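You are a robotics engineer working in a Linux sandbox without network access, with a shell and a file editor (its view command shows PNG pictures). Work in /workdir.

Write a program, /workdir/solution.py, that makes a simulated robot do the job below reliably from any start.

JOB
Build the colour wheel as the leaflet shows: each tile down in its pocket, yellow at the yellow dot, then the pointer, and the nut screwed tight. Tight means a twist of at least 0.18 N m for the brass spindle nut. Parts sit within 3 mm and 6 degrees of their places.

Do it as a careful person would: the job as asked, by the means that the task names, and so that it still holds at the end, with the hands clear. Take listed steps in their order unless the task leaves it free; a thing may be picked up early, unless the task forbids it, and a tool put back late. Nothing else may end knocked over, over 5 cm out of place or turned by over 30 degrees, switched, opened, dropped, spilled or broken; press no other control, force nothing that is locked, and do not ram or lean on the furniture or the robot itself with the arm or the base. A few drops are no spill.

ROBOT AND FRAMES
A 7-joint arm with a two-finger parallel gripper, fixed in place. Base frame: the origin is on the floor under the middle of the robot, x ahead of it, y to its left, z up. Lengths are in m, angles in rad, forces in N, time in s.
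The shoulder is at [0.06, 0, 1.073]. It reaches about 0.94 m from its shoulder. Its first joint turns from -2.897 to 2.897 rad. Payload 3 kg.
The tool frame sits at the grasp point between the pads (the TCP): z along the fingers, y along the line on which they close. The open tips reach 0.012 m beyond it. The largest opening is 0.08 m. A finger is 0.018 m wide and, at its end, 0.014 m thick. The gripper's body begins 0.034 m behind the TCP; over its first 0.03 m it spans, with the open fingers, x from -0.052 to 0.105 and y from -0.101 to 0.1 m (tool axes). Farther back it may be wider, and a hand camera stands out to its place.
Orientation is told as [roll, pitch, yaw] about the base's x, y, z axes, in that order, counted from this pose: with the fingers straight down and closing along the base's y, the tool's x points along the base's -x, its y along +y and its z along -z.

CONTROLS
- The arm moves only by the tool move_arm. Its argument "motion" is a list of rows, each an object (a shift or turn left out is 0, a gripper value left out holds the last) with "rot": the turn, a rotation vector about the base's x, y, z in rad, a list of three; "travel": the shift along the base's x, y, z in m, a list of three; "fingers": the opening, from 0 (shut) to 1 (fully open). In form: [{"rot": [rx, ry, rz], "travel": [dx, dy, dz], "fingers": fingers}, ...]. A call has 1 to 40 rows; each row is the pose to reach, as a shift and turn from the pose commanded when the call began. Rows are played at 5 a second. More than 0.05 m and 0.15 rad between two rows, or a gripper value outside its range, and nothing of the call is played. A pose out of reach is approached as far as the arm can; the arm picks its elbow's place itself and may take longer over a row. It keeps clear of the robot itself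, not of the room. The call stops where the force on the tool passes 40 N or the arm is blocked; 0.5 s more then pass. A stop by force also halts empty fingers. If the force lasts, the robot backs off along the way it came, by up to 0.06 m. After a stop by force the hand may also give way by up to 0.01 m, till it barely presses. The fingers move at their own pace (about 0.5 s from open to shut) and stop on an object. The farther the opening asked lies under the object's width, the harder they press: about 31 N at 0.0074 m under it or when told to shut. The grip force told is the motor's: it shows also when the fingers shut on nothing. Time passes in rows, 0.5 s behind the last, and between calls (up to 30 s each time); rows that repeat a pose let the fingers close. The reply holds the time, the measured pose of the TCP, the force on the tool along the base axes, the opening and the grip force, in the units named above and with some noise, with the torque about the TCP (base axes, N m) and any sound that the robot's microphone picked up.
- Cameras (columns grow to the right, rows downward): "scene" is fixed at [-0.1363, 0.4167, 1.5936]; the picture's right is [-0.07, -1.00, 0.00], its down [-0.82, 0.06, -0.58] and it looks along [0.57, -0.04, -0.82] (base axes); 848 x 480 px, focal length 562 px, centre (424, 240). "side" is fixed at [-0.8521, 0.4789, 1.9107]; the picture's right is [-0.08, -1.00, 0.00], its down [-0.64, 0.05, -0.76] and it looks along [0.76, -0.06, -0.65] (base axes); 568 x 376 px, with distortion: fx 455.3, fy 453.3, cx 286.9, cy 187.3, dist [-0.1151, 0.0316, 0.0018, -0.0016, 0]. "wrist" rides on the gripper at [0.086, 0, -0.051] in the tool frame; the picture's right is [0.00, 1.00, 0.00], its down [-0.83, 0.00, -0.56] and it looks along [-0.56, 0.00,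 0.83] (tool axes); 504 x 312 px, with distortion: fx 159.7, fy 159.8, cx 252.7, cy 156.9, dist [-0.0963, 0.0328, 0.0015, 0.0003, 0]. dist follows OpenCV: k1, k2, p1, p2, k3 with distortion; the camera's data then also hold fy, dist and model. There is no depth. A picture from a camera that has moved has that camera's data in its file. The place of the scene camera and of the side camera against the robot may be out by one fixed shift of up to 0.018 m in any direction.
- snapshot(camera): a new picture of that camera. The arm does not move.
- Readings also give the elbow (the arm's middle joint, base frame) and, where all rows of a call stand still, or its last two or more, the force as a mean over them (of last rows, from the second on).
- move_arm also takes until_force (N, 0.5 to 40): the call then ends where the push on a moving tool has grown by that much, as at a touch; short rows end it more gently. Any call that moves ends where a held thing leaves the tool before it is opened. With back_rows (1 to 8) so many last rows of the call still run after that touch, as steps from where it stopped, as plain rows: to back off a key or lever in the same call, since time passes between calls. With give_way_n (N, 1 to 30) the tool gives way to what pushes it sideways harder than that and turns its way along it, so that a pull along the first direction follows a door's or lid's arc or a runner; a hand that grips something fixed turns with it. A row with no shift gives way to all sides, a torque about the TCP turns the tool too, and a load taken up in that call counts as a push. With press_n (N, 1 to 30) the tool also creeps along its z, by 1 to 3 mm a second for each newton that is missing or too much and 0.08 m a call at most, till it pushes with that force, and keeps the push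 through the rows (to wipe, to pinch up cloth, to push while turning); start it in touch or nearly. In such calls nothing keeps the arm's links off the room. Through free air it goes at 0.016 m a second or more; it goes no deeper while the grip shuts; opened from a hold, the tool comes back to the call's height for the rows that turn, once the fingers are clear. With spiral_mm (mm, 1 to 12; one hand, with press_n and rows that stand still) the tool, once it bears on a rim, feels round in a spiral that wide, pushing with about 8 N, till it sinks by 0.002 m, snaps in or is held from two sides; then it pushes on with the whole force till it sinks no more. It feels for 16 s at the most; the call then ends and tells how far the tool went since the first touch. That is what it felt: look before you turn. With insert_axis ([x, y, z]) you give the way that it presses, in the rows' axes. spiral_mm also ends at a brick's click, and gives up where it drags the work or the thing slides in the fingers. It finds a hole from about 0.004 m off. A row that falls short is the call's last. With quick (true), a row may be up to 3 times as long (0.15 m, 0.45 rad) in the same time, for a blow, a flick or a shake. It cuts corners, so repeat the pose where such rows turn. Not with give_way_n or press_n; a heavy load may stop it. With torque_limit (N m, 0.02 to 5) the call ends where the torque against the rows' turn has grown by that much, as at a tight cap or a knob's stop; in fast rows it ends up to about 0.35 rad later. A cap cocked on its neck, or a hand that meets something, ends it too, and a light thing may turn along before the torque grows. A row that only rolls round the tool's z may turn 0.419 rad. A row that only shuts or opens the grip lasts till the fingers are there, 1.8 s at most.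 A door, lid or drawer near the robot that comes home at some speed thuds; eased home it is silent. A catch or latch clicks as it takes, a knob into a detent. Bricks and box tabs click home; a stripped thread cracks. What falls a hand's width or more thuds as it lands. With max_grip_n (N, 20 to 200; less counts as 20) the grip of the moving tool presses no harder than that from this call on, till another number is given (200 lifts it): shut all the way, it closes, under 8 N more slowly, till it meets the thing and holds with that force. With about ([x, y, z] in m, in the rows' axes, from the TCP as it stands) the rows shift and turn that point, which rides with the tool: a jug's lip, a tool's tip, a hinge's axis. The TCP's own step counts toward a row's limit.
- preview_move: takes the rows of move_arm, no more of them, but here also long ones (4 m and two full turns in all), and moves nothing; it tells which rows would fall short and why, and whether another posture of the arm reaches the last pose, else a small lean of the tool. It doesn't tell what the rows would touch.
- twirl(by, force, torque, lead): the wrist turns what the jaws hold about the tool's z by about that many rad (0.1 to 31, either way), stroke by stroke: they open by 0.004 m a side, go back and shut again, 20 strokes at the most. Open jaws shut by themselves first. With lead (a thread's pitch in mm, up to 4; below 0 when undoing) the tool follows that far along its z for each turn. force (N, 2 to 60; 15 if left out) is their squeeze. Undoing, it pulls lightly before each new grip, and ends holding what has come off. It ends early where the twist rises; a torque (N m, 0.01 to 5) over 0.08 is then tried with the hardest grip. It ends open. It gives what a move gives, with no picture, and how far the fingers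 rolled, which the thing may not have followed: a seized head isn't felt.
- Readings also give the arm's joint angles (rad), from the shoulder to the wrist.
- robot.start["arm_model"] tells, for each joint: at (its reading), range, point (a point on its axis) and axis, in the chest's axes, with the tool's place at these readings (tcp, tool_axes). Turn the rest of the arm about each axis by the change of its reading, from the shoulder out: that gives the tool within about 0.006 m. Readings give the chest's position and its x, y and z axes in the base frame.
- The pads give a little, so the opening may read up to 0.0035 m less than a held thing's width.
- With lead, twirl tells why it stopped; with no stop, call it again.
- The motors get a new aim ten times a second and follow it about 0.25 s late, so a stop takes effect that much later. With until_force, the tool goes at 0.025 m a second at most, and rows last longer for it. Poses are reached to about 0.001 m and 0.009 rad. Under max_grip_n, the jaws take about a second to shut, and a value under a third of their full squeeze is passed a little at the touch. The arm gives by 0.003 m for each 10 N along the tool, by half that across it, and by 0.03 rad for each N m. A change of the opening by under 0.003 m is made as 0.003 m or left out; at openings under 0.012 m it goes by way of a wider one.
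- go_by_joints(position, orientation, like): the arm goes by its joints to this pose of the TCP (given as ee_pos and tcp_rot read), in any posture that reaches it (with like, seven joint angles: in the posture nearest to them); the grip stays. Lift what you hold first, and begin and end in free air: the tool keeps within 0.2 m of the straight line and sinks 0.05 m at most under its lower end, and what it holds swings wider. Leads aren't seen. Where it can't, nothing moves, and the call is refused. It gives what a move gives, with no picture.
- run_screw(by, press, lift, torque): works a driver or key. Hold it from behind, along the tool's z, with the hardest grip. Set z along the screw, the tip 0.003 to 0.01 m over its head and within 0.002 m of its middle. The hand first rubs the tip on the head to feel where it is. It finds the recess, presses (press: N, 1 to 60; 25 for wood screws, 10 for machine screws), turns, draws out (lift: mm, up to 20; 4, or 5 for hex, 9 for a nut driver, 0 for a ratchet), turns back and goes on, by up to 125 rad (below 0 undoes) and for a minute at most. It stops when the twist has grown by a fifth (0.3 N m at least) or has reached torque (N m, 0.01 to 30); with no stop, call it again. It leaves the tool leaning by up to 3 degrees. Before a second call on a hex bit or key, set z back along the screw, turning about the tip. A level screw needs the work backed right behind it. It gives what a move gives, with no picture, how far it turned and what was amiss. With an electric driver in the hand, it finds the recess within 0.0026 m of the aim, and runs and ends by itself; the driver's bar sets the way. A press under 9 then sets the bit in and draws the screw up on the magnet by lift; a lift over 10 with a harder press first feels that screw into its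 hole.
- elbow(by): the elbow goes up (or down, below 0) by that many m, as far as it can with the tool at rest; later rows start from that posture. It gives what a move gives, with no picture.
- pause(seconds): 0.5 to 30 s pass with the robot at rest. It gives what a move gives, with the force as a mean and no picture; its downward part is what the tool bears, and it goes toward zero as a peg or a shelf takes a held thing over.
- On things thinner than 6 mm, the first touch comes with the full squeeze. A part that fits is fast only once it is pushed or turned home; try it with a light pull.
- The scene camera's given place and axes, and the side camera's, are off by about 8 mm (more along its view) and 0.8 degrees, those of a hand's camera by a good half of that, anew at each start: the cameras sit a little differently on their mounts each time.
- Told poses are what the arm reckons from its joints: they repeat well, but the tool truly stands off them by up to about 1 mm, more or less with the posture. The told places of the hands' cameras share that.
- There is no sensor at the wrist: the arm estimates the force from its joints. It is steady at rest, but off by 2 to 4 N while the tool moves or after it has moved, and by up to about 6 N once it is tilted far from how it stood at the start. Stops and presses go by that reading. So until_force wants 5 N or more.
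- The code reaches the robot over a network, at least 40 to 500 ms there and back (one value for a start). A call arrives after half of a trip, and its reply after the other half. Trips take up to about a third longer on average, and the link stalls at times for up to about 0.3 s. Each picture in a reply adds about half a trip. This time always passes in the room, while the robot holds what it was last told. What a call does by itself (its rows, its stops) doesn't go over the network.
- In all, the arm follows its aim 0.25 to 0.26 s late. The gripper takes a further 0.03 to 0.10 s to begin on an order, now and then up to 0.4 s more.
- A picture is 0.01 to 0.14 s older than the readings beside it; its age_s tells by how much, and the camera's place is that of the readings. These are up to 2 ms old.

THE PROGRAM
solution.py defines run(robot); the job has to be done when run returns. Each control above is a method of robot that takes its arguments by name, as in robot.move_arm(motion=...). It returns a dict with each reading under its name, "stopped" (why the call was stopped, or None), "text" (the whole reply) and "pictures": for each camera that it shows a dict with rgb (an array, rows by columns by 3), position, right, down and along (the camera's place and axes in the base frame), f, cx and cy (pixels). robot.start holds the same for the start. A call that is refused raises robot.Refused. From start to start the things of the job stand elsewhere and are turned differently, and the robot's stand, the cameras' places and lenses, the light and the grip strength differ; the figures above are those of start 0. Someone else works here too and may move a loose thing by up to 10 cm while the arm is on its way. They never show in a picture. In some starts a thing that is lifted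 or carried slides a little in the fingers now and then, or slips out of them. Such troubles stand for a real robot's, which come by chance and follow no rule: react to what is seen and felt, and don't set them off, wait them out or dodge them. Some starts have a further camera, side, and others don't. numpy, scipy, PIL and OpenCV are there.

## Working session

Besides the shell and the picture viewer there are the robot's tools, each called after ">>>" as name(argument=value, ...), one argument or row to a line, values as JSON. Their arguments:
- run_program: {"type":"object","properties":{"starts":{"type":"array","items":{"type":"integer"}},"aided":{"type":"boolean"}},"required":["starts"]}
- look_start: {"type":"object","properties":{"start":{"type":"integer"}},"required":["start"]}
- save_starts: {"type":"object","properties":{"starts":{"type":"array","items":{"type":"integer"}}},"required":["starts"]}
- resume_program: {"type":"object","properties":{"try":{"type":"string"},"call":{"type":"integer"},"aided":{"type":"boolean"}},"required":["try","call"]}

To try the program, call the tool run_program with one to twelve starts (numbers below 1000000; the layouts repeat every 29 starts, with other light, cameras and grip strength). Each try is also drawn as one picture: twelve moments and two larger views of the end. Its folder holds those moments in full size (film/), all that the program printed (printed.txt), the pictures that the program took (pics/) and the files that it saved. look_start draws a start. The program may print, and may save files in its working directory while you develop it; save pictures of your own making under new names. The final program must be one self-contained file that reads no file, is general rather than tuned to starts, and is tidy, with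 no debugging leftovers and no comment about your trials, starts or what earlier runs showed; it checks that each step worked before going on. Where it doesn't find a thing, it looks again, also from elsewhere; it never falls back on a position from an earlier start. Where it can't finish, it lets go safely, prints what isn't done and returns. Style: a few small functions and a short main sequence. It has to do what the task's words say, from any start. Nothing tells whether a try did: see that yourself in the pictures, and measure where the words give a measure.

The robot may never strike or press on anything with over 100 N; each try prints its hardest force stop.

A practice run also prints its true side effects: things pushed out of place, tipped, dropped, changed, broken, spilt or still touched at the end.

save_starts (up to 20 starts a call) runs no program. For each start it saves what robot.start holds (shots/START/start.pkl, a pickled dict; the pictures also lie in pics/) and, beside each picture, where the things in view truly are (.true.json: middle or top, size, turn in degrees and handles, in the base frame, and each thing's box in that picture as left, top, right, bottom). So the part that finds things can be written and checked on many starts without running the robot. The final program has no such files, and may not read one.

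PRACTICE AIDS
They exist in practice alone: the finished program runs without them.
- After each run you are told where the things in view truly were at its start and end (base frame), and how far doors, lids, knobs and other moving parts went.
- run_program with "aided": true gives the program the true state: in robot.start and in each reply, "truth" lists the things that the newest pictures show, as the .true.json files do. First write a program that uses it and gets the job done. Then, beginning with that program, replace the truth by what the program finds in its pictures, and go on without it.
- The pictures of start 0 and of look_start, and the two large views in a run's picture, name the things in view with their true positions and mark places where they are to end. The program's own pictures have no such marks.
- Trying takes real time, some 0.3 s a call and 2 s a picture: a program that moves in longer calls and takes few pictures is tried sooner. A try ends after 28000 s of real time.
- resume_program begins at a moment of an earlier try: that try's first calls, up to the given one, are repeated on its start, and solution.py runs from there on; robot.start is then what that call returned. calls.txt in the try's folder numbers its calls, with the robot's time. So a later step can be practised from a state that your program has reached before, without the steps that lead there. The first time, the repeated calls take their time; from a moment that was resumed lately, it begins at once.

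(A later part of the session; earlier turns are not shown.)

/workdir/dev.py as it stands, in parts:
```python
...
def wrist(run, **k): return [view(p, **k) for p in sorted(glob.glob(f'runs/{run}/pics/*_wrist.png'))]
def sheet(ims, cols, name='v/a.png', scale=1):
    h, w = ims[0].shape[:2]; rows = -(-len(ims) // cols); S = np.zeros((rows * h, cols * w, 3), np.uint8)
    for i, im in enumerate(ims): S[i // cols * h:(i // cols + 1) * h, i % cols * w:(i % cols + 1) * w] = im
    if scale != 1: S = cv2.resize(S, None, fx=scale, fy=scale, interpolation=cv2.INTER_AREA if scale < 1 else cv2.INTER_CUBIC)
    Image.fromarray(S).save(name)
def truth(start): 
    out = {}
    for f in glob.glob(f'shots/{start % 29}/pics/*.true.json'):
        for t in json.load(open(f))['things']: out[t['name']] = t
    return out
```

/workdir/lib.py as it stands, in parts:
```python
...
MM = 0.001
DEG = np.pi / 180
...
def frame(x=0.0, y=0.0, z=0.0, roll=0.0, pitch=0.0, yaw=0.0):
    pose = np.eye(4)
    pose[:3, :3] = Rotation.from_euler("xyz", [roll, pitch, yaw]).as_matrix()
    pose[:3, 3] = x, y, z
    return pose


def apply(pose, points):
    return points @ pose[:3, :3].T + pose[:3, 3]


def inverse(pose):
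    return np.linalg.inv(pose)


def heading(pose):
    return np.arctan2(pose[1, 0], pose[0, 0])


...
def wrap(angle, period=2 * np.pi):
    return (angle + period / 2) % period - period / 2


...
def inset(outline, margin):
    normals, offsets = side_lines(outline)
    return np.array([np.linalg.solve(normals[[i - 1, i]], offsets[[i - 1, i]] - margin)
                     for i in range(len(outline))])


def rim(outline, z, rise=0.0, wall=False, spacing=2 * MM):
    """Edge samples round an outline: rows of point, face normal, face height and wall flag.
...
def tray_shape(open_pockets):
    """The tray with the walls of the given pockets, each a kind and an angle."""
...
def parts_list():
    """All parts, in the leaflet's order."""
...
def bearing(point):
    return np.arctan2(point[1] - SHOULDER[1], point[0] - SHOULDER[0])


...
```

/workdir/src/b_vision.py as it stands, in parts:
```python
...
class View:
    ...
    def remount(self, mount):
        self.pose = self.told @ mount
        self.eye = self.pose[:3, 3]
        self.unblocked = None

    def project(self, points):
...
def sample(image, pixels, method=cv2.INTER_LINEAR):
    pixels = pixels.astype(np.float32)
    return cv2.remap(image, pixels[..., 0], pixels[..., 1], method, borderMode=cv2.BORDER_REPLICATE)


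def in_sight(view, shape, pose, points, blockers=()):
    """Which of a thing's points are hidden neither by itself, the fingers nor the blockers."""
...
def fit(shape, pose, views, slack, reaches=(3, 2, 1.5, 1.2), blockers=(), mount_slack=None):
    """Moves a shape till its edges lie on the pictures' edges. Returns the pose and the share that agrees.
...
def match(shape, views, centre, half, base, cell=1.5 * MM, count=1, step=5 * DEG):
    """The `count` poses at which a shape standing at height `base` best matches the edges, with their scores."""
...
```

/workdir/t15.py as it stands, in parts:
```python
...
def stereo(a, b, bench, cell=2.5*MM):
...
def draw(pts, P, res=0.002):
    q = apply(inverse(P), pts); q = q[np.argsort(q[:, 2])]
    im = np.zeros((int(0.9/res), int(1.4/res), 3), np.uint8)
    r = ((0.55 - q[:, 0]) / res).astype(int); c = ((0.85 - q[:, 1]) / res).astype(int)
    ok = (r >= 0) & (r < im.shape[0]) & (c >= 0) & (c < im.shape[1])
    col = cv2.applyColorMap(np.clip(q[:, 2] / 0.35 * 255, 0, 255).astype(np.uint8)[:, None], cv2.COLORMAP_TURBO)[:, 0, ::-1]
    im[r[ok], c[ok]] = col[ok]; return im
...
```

```bash
cd /workdir; cut -c1-200 runs/008_start21/log.txt | grep -v '^$'; cut -c1-200 runs/008_start22/log.txt | grep -v '^$'
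```

```text
go 5.7 [-0.0005 -0.0001  0.0003  0.      0.     -0.002 ] [0.281, 0.681, 0.403, 1.066, -0.183, 2.037, 0.122] [0.299, 0.1018, 1.271] [-0.1, 0.0, 0.2] None
elbow 6.8 [-0.0003 -0.0002 -0.0001  0.002   0.002  -0.003 ] [0.279, 0.681, 0.403, 1.066, -0.182, 2.037, 0.122] [0.299, 0.1018, 1.271] [0.8, 0.2, -0.4] None
0]]
go 8.7 [ 0.0002  0.0001  0.0003  0.002   0.002  -0.0011] [0.134, 0.672, 0.326, 1.061, -0.145, 2.037, 0.098] [0.312, 0.061, 1.2719] [-0.3, 0.4, -0.9] None
go 10.6 [-0.0002  0.0003  0.0004  0.005   0.      0.0047] [-0.012, 0.66, 0.25, 1.068, -0.108, 2.03, 0.07] [0.3171, 0.0171, 1.274] [-0.6, 0.6, -0.9] None
go 12.6 [-0.0002 -0.0001  0.0003  0.003   0.002   0.0036] [-0.155, 0.654, 0.169, 1.066, -0.075, 2.03, 0.047] [0.3159, -0.0262, 1.2739] [0.9, 0.7, -0.3] None
go 14.6 [-0.0001 -0.0004 -0.0006  0.002   0.002  -0.0025] [-0.332, 0.654, 0.138, 1.066, -0.059, 2.028, 0.042] [0.3069, -0.073, 1.274] [-0.1, 0.0, -0.8] None
go 16.5 [-0.0002 -0.0003 -0.0001  0.004   0.002  -0.0017] [-0.475, 0.651, 0.059, 1.068, -0.023, 2.026, 0.017] [0.291, -0.1129, 1.2751] [-0.9, 0.0, -0.7] None
go 18.4 [ 0.0001 -0.     -0.0003  0.003   0.002   0.0012] [-0.618, 0.649, -0.021, 1.068, 0.012, 2.026, -0.007] [0.2679, -0.1501, 1.2751] [0.6, -0.7, -0.6] None
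go 22.9 [-0.0005  0.0001  0.0006  0.      0.003   0.0014] [-0.679, 0.0, 0.049, 2.044, -0.003, 1.098, -1.569] [0.127, -0.048, 1.389] [0.2, 0.3, 0.2] None
go 27.0 [-0.0001 -0.0009  0.0008 -0.002   0.004   0.0006] [-0.857, 0.342, 0.314, 1.829, -0.222, 0.387, -2.995] [0.197, -0.119, 1.3439] [1.7, 1.6, 0.1] None
go 29.2 [-0.0003 -0.0004  0.0001  0.005   0.004  -0.0024] [-0.737, 0.347, 0.365, 1.829, -0.281, 0.393, -2.95] [0.2131, -0.099, 1.344] [0.6, 0.5, 1.2] None
go 31.4 [-0.0005 -0.0003  0.0001  0.002  -0.005  -0.0023] [-0.628, 0.358, 0.429, 1.822, -0.319, 0.41, -2.925] [0.227, -0.0782, 1.3428] [0.8, 1.2, 0.0] None
elbow 32.5 [-0.0006 -0.0006  0.0003  0.001  -0.005  -0.0043] [-0.63, 0.358, 0.433, 1.822, -0.316, 0.408, -2.929] [0.2261, -0.0789, 1.343] [0.4, 1.4, 0.5] None
0]]
go 34.7 [-0.0003 -0.0013 -0.0002  0.005  -0.001  -0.0053] [-0.511, 0.367, 0.483, 1.82, -0.374, 0.414, -2.889] [0.237, -0.055, 1.342] [2.2, 0.4, 0.6] None
elbow 35.8 [-0.0002 -0.0002  0.0003  0.004  -0.001  -0.0033] [-0.513, 0.367, 0.487, 1.82, -0.37, 0.412, -2.89] [0.237, -0.055, 1.342] [2.3, 0.3, 0.1] None
0]]
go 37.9 [ 0.0002 -0.0013 -0.0004  0.005  -0.001  -0.004 ] [-0.394, 0.38, 0.541, 1.815, -0.421, 0.421, -2.857] [0.2449, -0.031, 1.3399] [0.4, 0.0, 0.5] None
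elbow 39.5 [-0.0003 -0.0009 -0.0002  0.      0.     -0.002 ] [0.014, 0.326, 0.103, 1.834, -0.075, 0.382, -3.089] [0.2393, 0.011, 1.3459] [-0.1, 1.2, 1.3] None
001, 1.0]]
go 41.7 [ 0.0008 -0.0014  0.0003  0.003   0.001  -0.007 ] [0.112, 0.332, 0.175, 1.829, -0.141, 0.387, -3.039] [0.2368, 0.0338, 1.3451] [0.9, -0.8, 1.6] None
go 43.8 [-0.0005 -0.      0.      0.007   0.     -0.0029] [0.209, 0.335, 0.251, 1.831, -0.201, 0.389, -2.998] [0.2309, 0.058, 1.3451] [0.5, 0.8, 0.7] None
go 48.0 [ 0.0002  0.001  -0.0004  0.      0.002   0.0005] [-0.106, 0.038, 0.012, 2.157, -0.002, 0.492, -3.142] [0.154, -0.0091, 1.386] [0.0, 1.2, 0.6] None
go 50.4 [ 0.0007 -0.0002  0.0001  0.      0.002   0.0025] [-0.119, 0.3, 0.021, 2.25, -0.023, 0.14, -3.126] [0.231, -0.019, 1.3501] [0.5, 0.0, -0.3] None
go 54.8 [ 0.0007 -0.0008 -0.0002  0.002   0.     -0.0007] [0.244, 0.527, -0.374, 1.833, 0.251, 0.831, -1.728] [0.286, 0.025, 1.3082] [0.2, 0.5, -0.6] None
go 59.1 [ 0.0004 -0.0001  0.0003 -0.004   0.001  -0.0029] [0.311, 0.866, -0.595, 1.3, 0.4, 1.511, -0.211] [0.3451, 0.0431, 1.2262] [-0.6, 0.3, -0.7] None
elbow 60.6 [ 0.0004 -0.0008  0.0001 -0.003   0.002   0.0011] [0.079, 0.787, -0.248, 1.311, 0.157, 1.468, -0.087] [0.341, 0.002, 1.2391] [-0.6, 0.5, -1.0] None
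0]]
go 65.1 [ 0.0006 -0.0001  0.0003  0.002   0.002  -0.0011] [0.379, 0.559, -0.524, 1.831, 0.365, 0.848, 1.344] [0.287, 0.0461, 1.3031] [0.6, 0.8, 0.7] None
elbow 66.4 [0.0004 0.0001 0.0002 0.     0.002  0.0029] [0.255, 0.525, -0.384, 1.836, 0.26, 0.829, 1.403] [0.2849, 0.0269, 1.308] [0.8, 0.5, -0.1] None
0]]
go 6.2 [-0.0002  0.0008  0.      0.     -0.003   0.0017] [1.105, -0.007, 0.499, 2.018, 0.002, 1.728, -0.003] [0.056, 0.0799, 1.39] [1.1, 0.9, -1.0] None
elbow 7.2 [ 0.0002 -0.0002  0.0001  0.002  -0.005  -0.0013] [1.103, -0.01, 0.499, 2.021, 0.005, 1.726, -0.003] [0.0561, 0.0791, 1.3902] [1.4, 2.9, -0.4] None
0]]
go 8.8 [ 0.0005 -0.0006 -0.0001  0.002   0.004   0.0006] [0.962, -0.003, 0.375, 2.014, 0.002, 1.735, -0.003] [0.078, 0.0791, 1.3889] [-0.7, 1.2, -1.8] None
go 10.5 [ 0.     -0.0001 -0.0001  0.005  -0.001   0.0014] [0.82, -0.007, 0.251, 2.019, 0.005, 1.728, -0.003] [0.0981, 0.0711, 1.39] [0.6, 0.7, -1.1] None
go 12.2 [ 0.0001 -0.0002  0.0005  0.007  -0.002  -0.0017] [0.679, -0.007, 0.126, 2.016, 0.005, 1.731, -0.002] [0.1162, 0.0581, 1.3901] [0.7, 2.1, -0.9] None
go 13.8 [ 0.     -0.0002  0.0003  0.007  -0.001   0.0032] [0.539, -0.007, 0.0, 2.016, 0.003, 1.731, -0.005] [0.129, 0.041, 1.3898] [1.5, 1.3, -1.3] None
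go 16.1 [-0.      0.0008 -0.0001  0.004  -0.003   0.004 ] [0.401, -0.007, -0.124, 2.018, 0.002, 1.728, 0.0] [0.1371, 0.0219, 1.39] [0.7, 1.2, 0.2] None
go 17.7 [ 0.0002  0.001   0.      0.001  -0.002  -0.0001] [0.26, -0.007, -0.248, 2.018, 0.002, 1.73, 0.002] [0.1409, -0.0001, 1.3888] [1.4, -0.2, -0.9] None
go 22.1 [ 0.0008  0.0006 -0.0002 -0.002   0.004  -0.0019] [0.276, 0.002, -0.264, 2.044, -0.003, 1.094, -1.566] [0.143, 0.0011, 1.3888] [1.3, 2.3, -1.1] None
go 26.3 [-0.0003  0.0007 -0.0002  0.002   0.004  -0.0015] [0.567, -0.213, -0.459, 2.498, -0.295, 0.239, -2.92] [0.084, -0.028, 1.397] [-0.1, 1.3, -1.3] None
elbow 27.3 [-0.0004  0.0004 -0.0001  0.      0.004  -0.0025] [0.567, -0.213, -0.459, 2.499, -0.295, 0.239, -2.92] [0.084, -0.028, 1.397] [0.0, 1.2, -1.0] None
0]]
go 29.1 [-0.0004  0.0007  0.0002  0.005   0.002  -0.0012] [0.707, -0.206, -0.374, 2.499, -0.258, 0.239, -2.944] [0.088, -0.0159, 1.398] [0.1, 0.3, -1.3] None
go 31.7 [ 0.0002  0.     -0.0003 -0.004   0.     -0.002 ] [0.871, -0.201, -0.311, 2.501, -0.176, 0.234, -3.012] [0.0881, -0.006, 1.3979] [-1.2, 0.3, -0.5] None
go 33.5 [ 0.0004  0.0001  0.0002  0.001   0.002  -0.0017] [1.007, -0.197, -0.223, 2.501, -0.14, 0.232, -3.037] [0.084, 0.005, 1.399] [0.9, -0.3, 0.6] None
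go 35.3 [ 0.0004 -0.0008  0.0002  0.005   0.002  -0.0004] [1.145, -0.195, -0.138, 2.505, -0.099, 0.23, -3.067] [0.078, 0.0118, 1.3988] [0.3, 0.2, -0.6] None
go 37.2 [ 0.0008 -0.0002  0.0003  0.005   0.     -0.0011] [1.288, -0.195, -0.056, 2.505, -0.051, 0.232, -3.101] [0.07, 0.0181, 1.399] [1.3, -0.4, -0.1] None
go 39.0 [ 0.0004 -0.0008  0.0002  0.004  -0.001   0.0002] [1.435, -0.195, 0.024, 2.505, 0.005, 0.234, -3.143] [0.0609, 0.0198, 1.3991] [0.2, 0.6, -0.8] None
go 42.6 [ 0.      0.0002 -0.0001  0.     -0.001   0.0022] [0.934, -0.539, -0.202, 2.726, -0.202, 0.506, -2.998] [0.018, -0.085, 1.386] [-0.7, 0.8, 0.7] None
go 44.1 [-0.0007  0.0004  0.0002  0.     -0.001   0.0022] [0.86, -0.131, -0.187, 2.854, -0.304, -0.031, -2.913] [0.0971, 0.0201, 1.397] [0.0, 1.0, -0.6] None
go 48.9 [ 0.0003  0.0002  0.0001  0.      0.002  -0.0011] [0.541, 0.038, 0.202, 2.532, -0.016, 0.572, -1.559] [0.1311, 0.062, 1.3861] [0.7, 0.0, -0.3] None
go 52.9 [-0.0002  0.0005 -0.0001 -0.003   0.003  -0.0043] [0.539, 0.246, 0.213, 2.185, -0.054, 1.122, 0.047] [0.1841, 0.095, 1.36] [1.9, 1.0, -2.1] None
go 56.9 [-0.0003  0.0006  0.0003  0.     -0.005  -0.0025] [0.59, 0.037, 0.157, 2.534, -0.019, 0.571, 1.592] [0.13, 0.0619, 1.3859] [0.6, 0.1, -2.1] None
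```

```bash
cd /workdir; cat > t16.py <<'EOF'
from t15 import *
parts=parts_list(); shape=tray_shape([(p.shape.kind,heading(p.seat)) for p in parts[:18]])
F,_=pickle.load(open('frames.pkl','rb'))
ims=[]
for st in (21,22):
    V=wrist(f'008_start{st}',opening=0)[1:]
    P,sc=match(shape,V[:14],F[st][:2],0.08,0.74,2*MM,1,3*DEG)[0]
    P,sh=fit(shape,P,V[14:],[.01,.01,.01,0,0,.05],(8,6,4,3,2,1.5,1.2),mount_slack=[.005]*3+[.01]*3); print(sc,sh,P[:3,3])
    m=inverse(V[14].told)@V[14].pose
    pickle.dump((P,m),open(f'cal_{st}.pkl','wb'))
    for v in V: v.remount(m)
    pairs=[(i,i+1) for i in range(13)]+[(i,13-i) for i in range(6)]
    t=time.time(); C=[stereo(V[i],V[j],P[2,3])[0] for i,j in pairs]; print(time.time()-t,[len(c) for c in C])
    C=[c[c[:,2]>P[2,3]+0.02] for c in C]
    T=[cKDTree(c) for c in C]; A=np.vstack(C)
    votes=sum(np.isfinite(t.query(A,distance_upper_bound=0.005)[0]) for t in T)
    ims+=[draw(A[votes>=2],P),draw(A[votes>=3],P)]
sheet(ims,2)
EOF
rm -f v/a.png; python3 t16.py
```

```text
0.48972696 0.9979274611398964 [ 0.71954425 -0.05101868  0.74026526]
8.1406729221344 [24843, 23832, 11870, 9019, 15386, 20117, 13799, 32649, 39344, 43141, 43440, 50081, 43136, 12480, 14062, 12234, 6564, 9899, 17762]
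0.30612797 0.9967213114754099 [0.40280613 0.33230912 0.73953272]
7.539804458618164 [23556, 21637, 11356, 6978, 13019, 22135, 13708, 32238, 32873, 41424, 44575, 45875, 33397, 7190, 4382, 8187, 3871, 5614, 17058]
```

View /workdir/v/a.png

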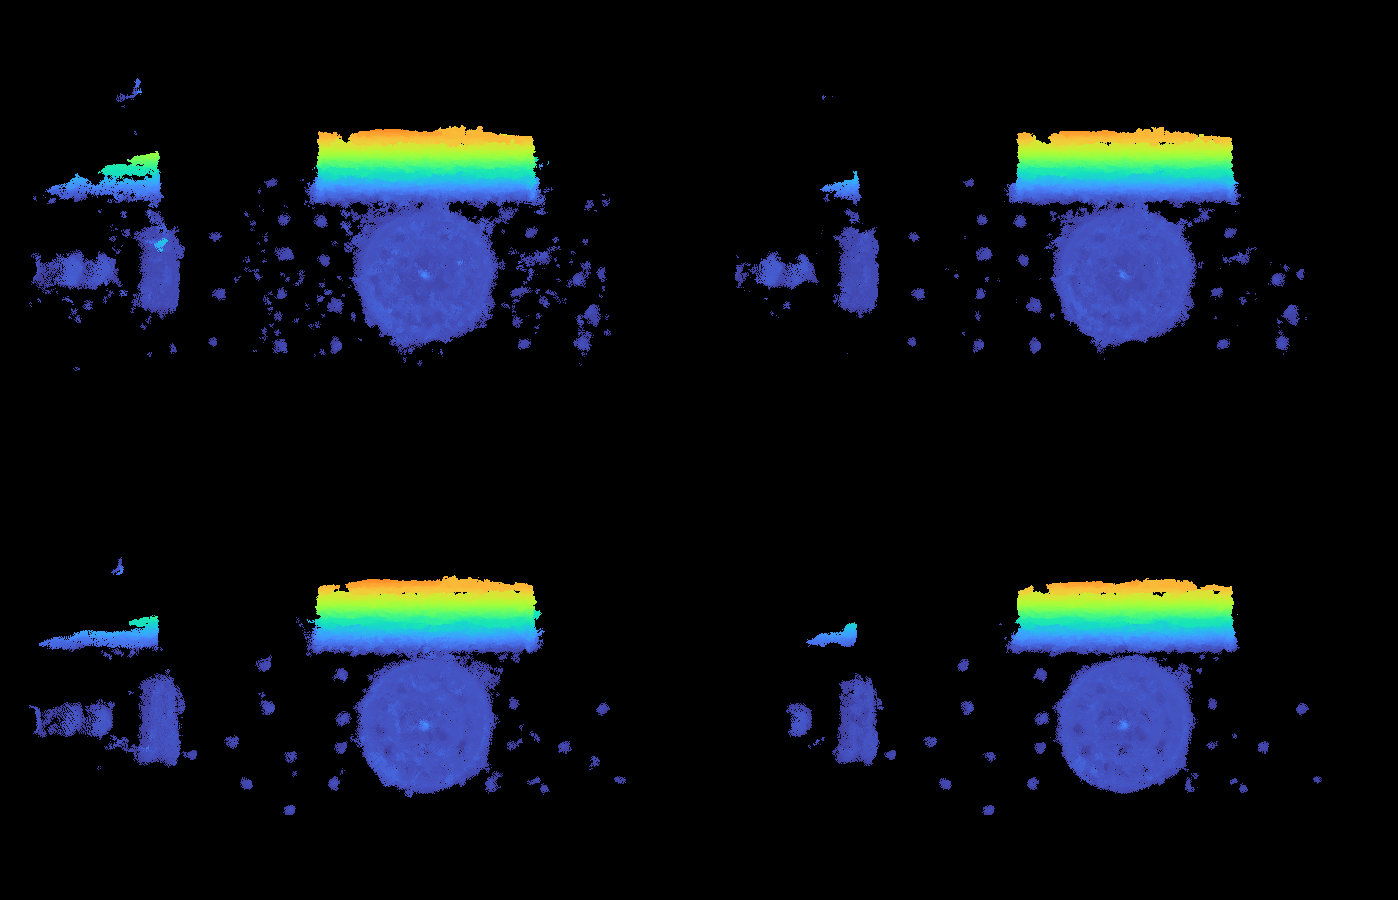

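```bash
cd /workdir; cat > t17.py <<'EOF'
from dev import *
F,_=pickle.load(open('frames.pkl','rb'))
for st in range(29):
    T=truth(st); P=frame(F[st][0],F[st][1],0,yaw=F[st][2]); o=[]
    for n,t in T.items():
        c=np.array(t['centre']); q=apply(inverse(P),c); r=np.hypot(c[0]-0.06,c[1])
        if r>0.785 or (q[0]>0.12 and q[1]<0.33) or q[1]>0.42: o.append(f"{n.split()[0]}{'' if 'ring' in n else '-'+n.split()[1][:3]} ({q[0]*100:.0f},{q[1]*100:.0f})"+(f" r={r*100:.1f} b={np.degrees(bearing(c)-F[st][2]):.0f}" if r>0.785 else ''))
    print(st,'; '.join(o))
EOF
python3 t17.py
```

```text
0 blue (31,28) r=86.4 b=16
1 red (11,40) r=82.1 b=27; blue (19,26) r=85.1 b=15
2 red (29,29); blue (16,30); green (-12,44); orange-tri (2,-35) r=81.1 b=-52
3 red (26,35) r=82.8 b=19; blue (24,27) r=79.1 b=13
4 red (27,34) r=88.5 b=21; blue (13,30)
5 red (27,28); violet (14,47); blue (12,27); green (-3,46)
6 red (15,42) r=80.3 b=25; blue (24,32) r=85.1 b=16
7 amber (19,25) r=82.9 b=21; red (8,37) r=78.5 b=32; violet (9,46) r=84.7 b=37; blue (18,32) r=84.8 b=26; green (-7,42)
8 red (14,40) r=82.0 b=30; blue (16,27); green (-16,44)
9 red (20,41) r=83.1 b=30; violet (5,42); blue (25,27) r=82.5 b=20; green (-12,44)
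10 red (30,32) r=87.5 b=19; blue (20,26)
11 amber (21,28) r=86.9 b=19; red (18,38) r=87.9 b=26; violet (5,42)
12 red (17,39) r=86.0 b=22; blue (19,26) r=83.7 b=12; green (-6,42)
13 red (26,37) r=87.4 b=26; violet (12,43); green (-8,43)
14 red (24,30); blue (14,28)
15 red (16,46) r=88.3 b=29; blue (20,27) r=84.3 b=16
16 red (10,43); blue (15,25); green (-4,43)
17 red (16,30); green (-13,46)
18 red (24,34) r=82.2 b=22; violet (11,43)
19 red (25,28); violet (6,44); blue (16,24)
20 red (11,41) r=80.5 b=31; violet (-6,44)
21 red (18,30) r=87.9 b=18; violet (7,41) r=82.4 b=27; blue (10,28) r=80.2 b=17; red-kit (9,-22) r=79.2 b=-19
22 red (24,37) r=80.2 b=27; teal (-6,46)
23 red (26,34) r=85.5 b=14; violet (6,44)
24 blue (21,29) r=83.7 b=21
25 red (16,40) r=82.6 b=26; blue (19,31) r=81.3 b=19; green (-13,45)
26 red (27,29) r=88.5 b=21; blue (14,33)
27 violet (16,44) r=82.6 b=33; teal (0,43)
28 red (16,38) r=79.9 b=23; blue (21,29) r=81.6 b=15; lime (12,26)
```

```bash
cd /workdir; cat > t18.py <<'EOF'
from dev import *
parts=parts_list()
def colour(shape,pose,views):
    body=shape.solids[0]; pts=rim(inset(body.outline,3*MM),body.high)[:,:3]
    out=[]
    for v in views:
        ok=in_sight(v,shape,pose,pts)
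        if ok.sum()>5:
            c=np.median(sample(v.rgb,v.project(apply(pose,pts[ok]))[None])[0],0)
            out.append(cv2.cvtColor(np.float32([[c/255]]),cv2.COLOR_RGB2HSV)[0,0])
    return np.array(out)
for st in (21,22):
    P,m=pickle.load(open(f'cal_{st}.pkl','rb')); V=wrist(f'008_start{st}',mount=m,opening=0)[1:]
    T=truth(st); names=list(T); C=np.array([T[n]['centre'] for n in names])
    for k,n in ((6,15),(0,5),(3,5),(18,3),(19,4)):
        sh=parts[k].shape; t=time.time(); M=match(sh,V,P[:2,3],0.55,P[2,3],2*MM,n,7.5*DEG); print(sh.kind,round(time.time()-t,1))
        for pose,sc in M:
            d=np.linalg.norm(C[:,:2]-pose[:2,3],axis=1); i=d.argmin()
            p2,ag=fit(sh,pose,V,[.003,.003,0,0,0,.1],(2,1.5,1.2))
            c=colour(sh,p2,V); c=c[np.argsort(-c[:,1])][:max(1,len(c)//2)]
            print(f'  {sc:.2f} {ag:.2f}',(apply(inverse(P),p2[:3,3])[:2]*100).round(1),names[i] if d[i]<0.015 else '-',round(d[i]*1000,1) if d[i]<.015 else '',np.median(c,0).round(2),round(float(np.std(wrap(c[:,0]-c[0,0],360))),1),len(c))
EOF
python3 t18.py
```

```text
ring 4.3
  0.90 0.72 [-3.7 28.6] yellow ring tile 1.2 [59.44  0.6   0.87] 1.9 8
  0.87 0.71 [ 4.2 27.5] lime ring tile 1.5 [83.02  0.62  0.83] 0.8 7
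  0.86 0.74 [10.5 20.8] amber ring tile 1.2 [41.62  0.58  0.86] 1.6 8
  0.85 0.72 [-13.9  28.6] orange ring tile 2.1 [25.28  0.69  0.83] 2.3 7
  0.84 0.69 [-3.8 40.8] teal ring tile 0.5 [180.42   0.64   0.77] 0.8 6
  0.83 0.78 [-6.2 17.5] magenta ring tile 0.5 [323.39   0.59   0.78] 1.6 7
  0.83 0.78 [ 3. 20.] vermilion ring tile 0.5 [9.06 0.59 0.85] 0.6 7
  0.81 0.76 [10.9 28.1] blue ring tile 1.8 [213.89   0.65   0.89] 1.0 8
  0.75 0.74 [-13.4  42.1] green ring tile 2.1 [130.46   0.59   0.68] 1.4 6
  0.74 0.72 [ 7.8 41.7] violet ring tile 1.2 [275.13   0.53   0.77] 2.0 5
  0.73 0.76 [18.1 30.5] red ring tile 2.5 [356.42   0.65   0.74] 1.7 7
  0.69 0.68 [-14.2  17.2] indigo ring tile 3.4 [240.88   0.46   0.58] 1.4 7
  0.63 0.45 [ -3.3 -18.6] yellow kite tile 8.2 [56.17  0.7   0.85] 1.7 8
  0.57 0.51 [-13.6 -19.7] -  [216.26   0.71   0.74] 0.5 7
  0.55 0.53 [  8.3 -20.7] red kite tile 8.5 [357.87   0.69   0.69] 0.6 7
kite 3.5
  0.92 0.73 [ -3.3 -18.6] yellow kite tile 6.2 [56.29  0.71  0.87] 1.8 8
  0.84 0.85 [-13.6 -19.8] -  [216.22   0.71   0.73] 0.8 8
  0.81 0.83 [  8.3 -20.7] red kite tile 6.8 [358.06   0.7    0.71] 0.8 7
  0.64 0.51 [-3.9 40.8] teal ring tile 4.1 [181.11   0.67   0.75] 1.2 6
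  0.63 0.47 [-3.8 28.6] yellow ring tile 3.4 [59.05  0.61  0.9 ] 1.9 8
triangle 4.0
  0.86 0.74 [ -0.9 -30.4] orange triangle tile 6.5 [22.7   0.75  0.83] 1.8 7
  0.76 0.83 [ -6.9 -33.2] -  [130.34   0.6    0.62] 0.6 7
  0.72 0.85 [-13.2 -31.4] violet triangle tile 4.6 [275.6    0.58   0.67] 1.4 7
  0.67 0.73 [ -0.9 -30.5] orange triangle tile 11.9 [22.65  0.74  0.83] 1.8 7
  0.61 0.36 [2.9 4.2] -  [40.17  0.34  0.63] 1.7 9
pointer 3.0
  0.62 0.76 [ 13.4 -32.5] -  [30.27  0.06  0.24] 15.4 6
  0.47 0.25 [-18.2  49.2] -  [35.53  0.42  0.83] 4.1 5
  0.46 0.30 [-15.1  45.3] -  [48.27  0.23  0.82] 4.8 6
nut 2.0
  0.86 0.80 [-15.9   1.8] -  [40.94  0.69  0.69] 2.5 6
  0.85 0.76 [-11.9  53.9] -  [1.82 0.65 0.82] 0.9 5
  0.60 0.24 [-1.8  2.7] -  [2.2671e+02 2.0000e-01 6.9000e-01] 6.6 8
  0.53 0.24 [3.5 0.1] -  [51.66  0.52  0.8 ] 1.3 8
ring 3.7
  0.88 0.73 [-6.2 26.5] yellow ring tile 1.3 [58.45  0.58  0.83] 0.8 7
  0.87 0.70 [ 3.2 31. ] lime ring tile 0.9 [84.26  0.59  0.87] 2.6 7
  0.87 0.71 [ 1.3 16.5] vermilion ring tile 0.4 [7.47 0.55 0.89] 1.5 7
  0.86 0.67 [10.  16.6] amber ring tile 0.7 [43.46  0.56  0.92] 4.3 8
  0.83 0.74 [-4.8 16.5] magenta ring tile 0.4 [320.27   0.57   0.87] 2.1 8
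  0.82 0.73 [-16.8  26.7] orange ring tile 1.3 [22.5   0.69  0.88] 2.3 7
  0.82 0.75 [-5.8 46.4] teal ring tile 1.2 [183.8    0.68   0.83] 1.2 5
  0.78 0.74 [11.7 32.1] blue ring tile 0.4 [212.77   0.59   0.9 ] 2.1 7
  0.77 0.67 [-11.6  35.6] green ring tile 0.9 [138.     0.61   0.73] 0.6 7
  0.75 0.71 [23.8 36.8] red ring tile 2.9 [356.48   0.64   0.86] 2.7 5
  0.74 0.70 [-3.3 38.3] violet ring tile 1.1 [270.82   0.55   0.78] 1.1 6
  0.69 0.75 [-11.7  18. ] indigo ring tile 1.1 [240.37   0.5    0.63] 1.0 7
  0.62 0.44 [ -3.9 -17.6] yellow kite tile 7.8 [57.24  0.67  0.77] 0.6 8
  0.57 0.52 [  4.3 -17.4] red kite tile 7.2 [355.04   0.66   0.66] 0.6 8
  0.56 0.57 [-12.6 -23.6] -  [216.23   0.73   0.83] 1.3 7
kite 2.7
  0.92 0.70 [ -3.9 -17.6] yellow kite tile 5.2 [57.38  0.7   0.8 ] 0.6 8
  0.82 0.82 [  4.2 -17.4] red kite tile 6.4 [355.43   0.67   0.68] 0.4 8
  0.80 0.87 [-12.6 -23.7] -  [215.62   0.74   0.83] 0.9 7
  0.65 0.50 [-6.3 26.6] yellow ring tile 0.7 [58.46  0.6   0.86] 0.7 7
  0.63 0.46 [ 9.9 16.7] amber ring tile 5.2 [42.12  0.57  0.93] 3.5 8
triangle 4.2
  0.82 0.75 [  3.4 -35.2] orange triangle tile 6.2 [24.33  0.74  0.86] 1.3 7
  0.75 0.77 [ -4.1 -27.8] -  [136.57   0.62   0.62] 0.8 7
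  0.72 0.73 [  3.4 -35.2] orange triangle tile 9.5 [24.26  0.75  0.86] 1.3 7
  0.65 0.87 [-10.8 -38.5] violet triangle tile 4.1 [272.18   0.64   0.61] 0.8 6
  0.62 0.53 [-53.   13.2] -  [2.0763e+02 5.0000e-02 9.2000e-01] 2.4 2
pointer 2.6
  0.65 0.71 [ 14.9 -31.6] -  [2.1e+02 1.3e-01 2.6e-01] 2.0 7
  0.51 0.25 [-1.9 13.9] -  [2.1e+02 1.1e-01 4.9e-01] 2.4 7
  0.49 0.22 [-53.   14.8] -  [2.1875e+02 6.0000e-02 5.4000e-01] 1.2 2
nut 1.8
  0.85 0.78 [-12.   53.9] -  [179.03   0.64   0.82] 2.0 4
  0.81 0.88 [-11.4 -15. ] -  [40.26  0.57  0.43] 2.2 7
  0.60 0.25 [-1.9  2.8] -  [2.2674e+02 2.2000e-01 7.4000e-01] 4.3 8
  0.56 0.24 [ 3.4 -0.1] -  [52.73  0.47  0.79] 1.2 8
```

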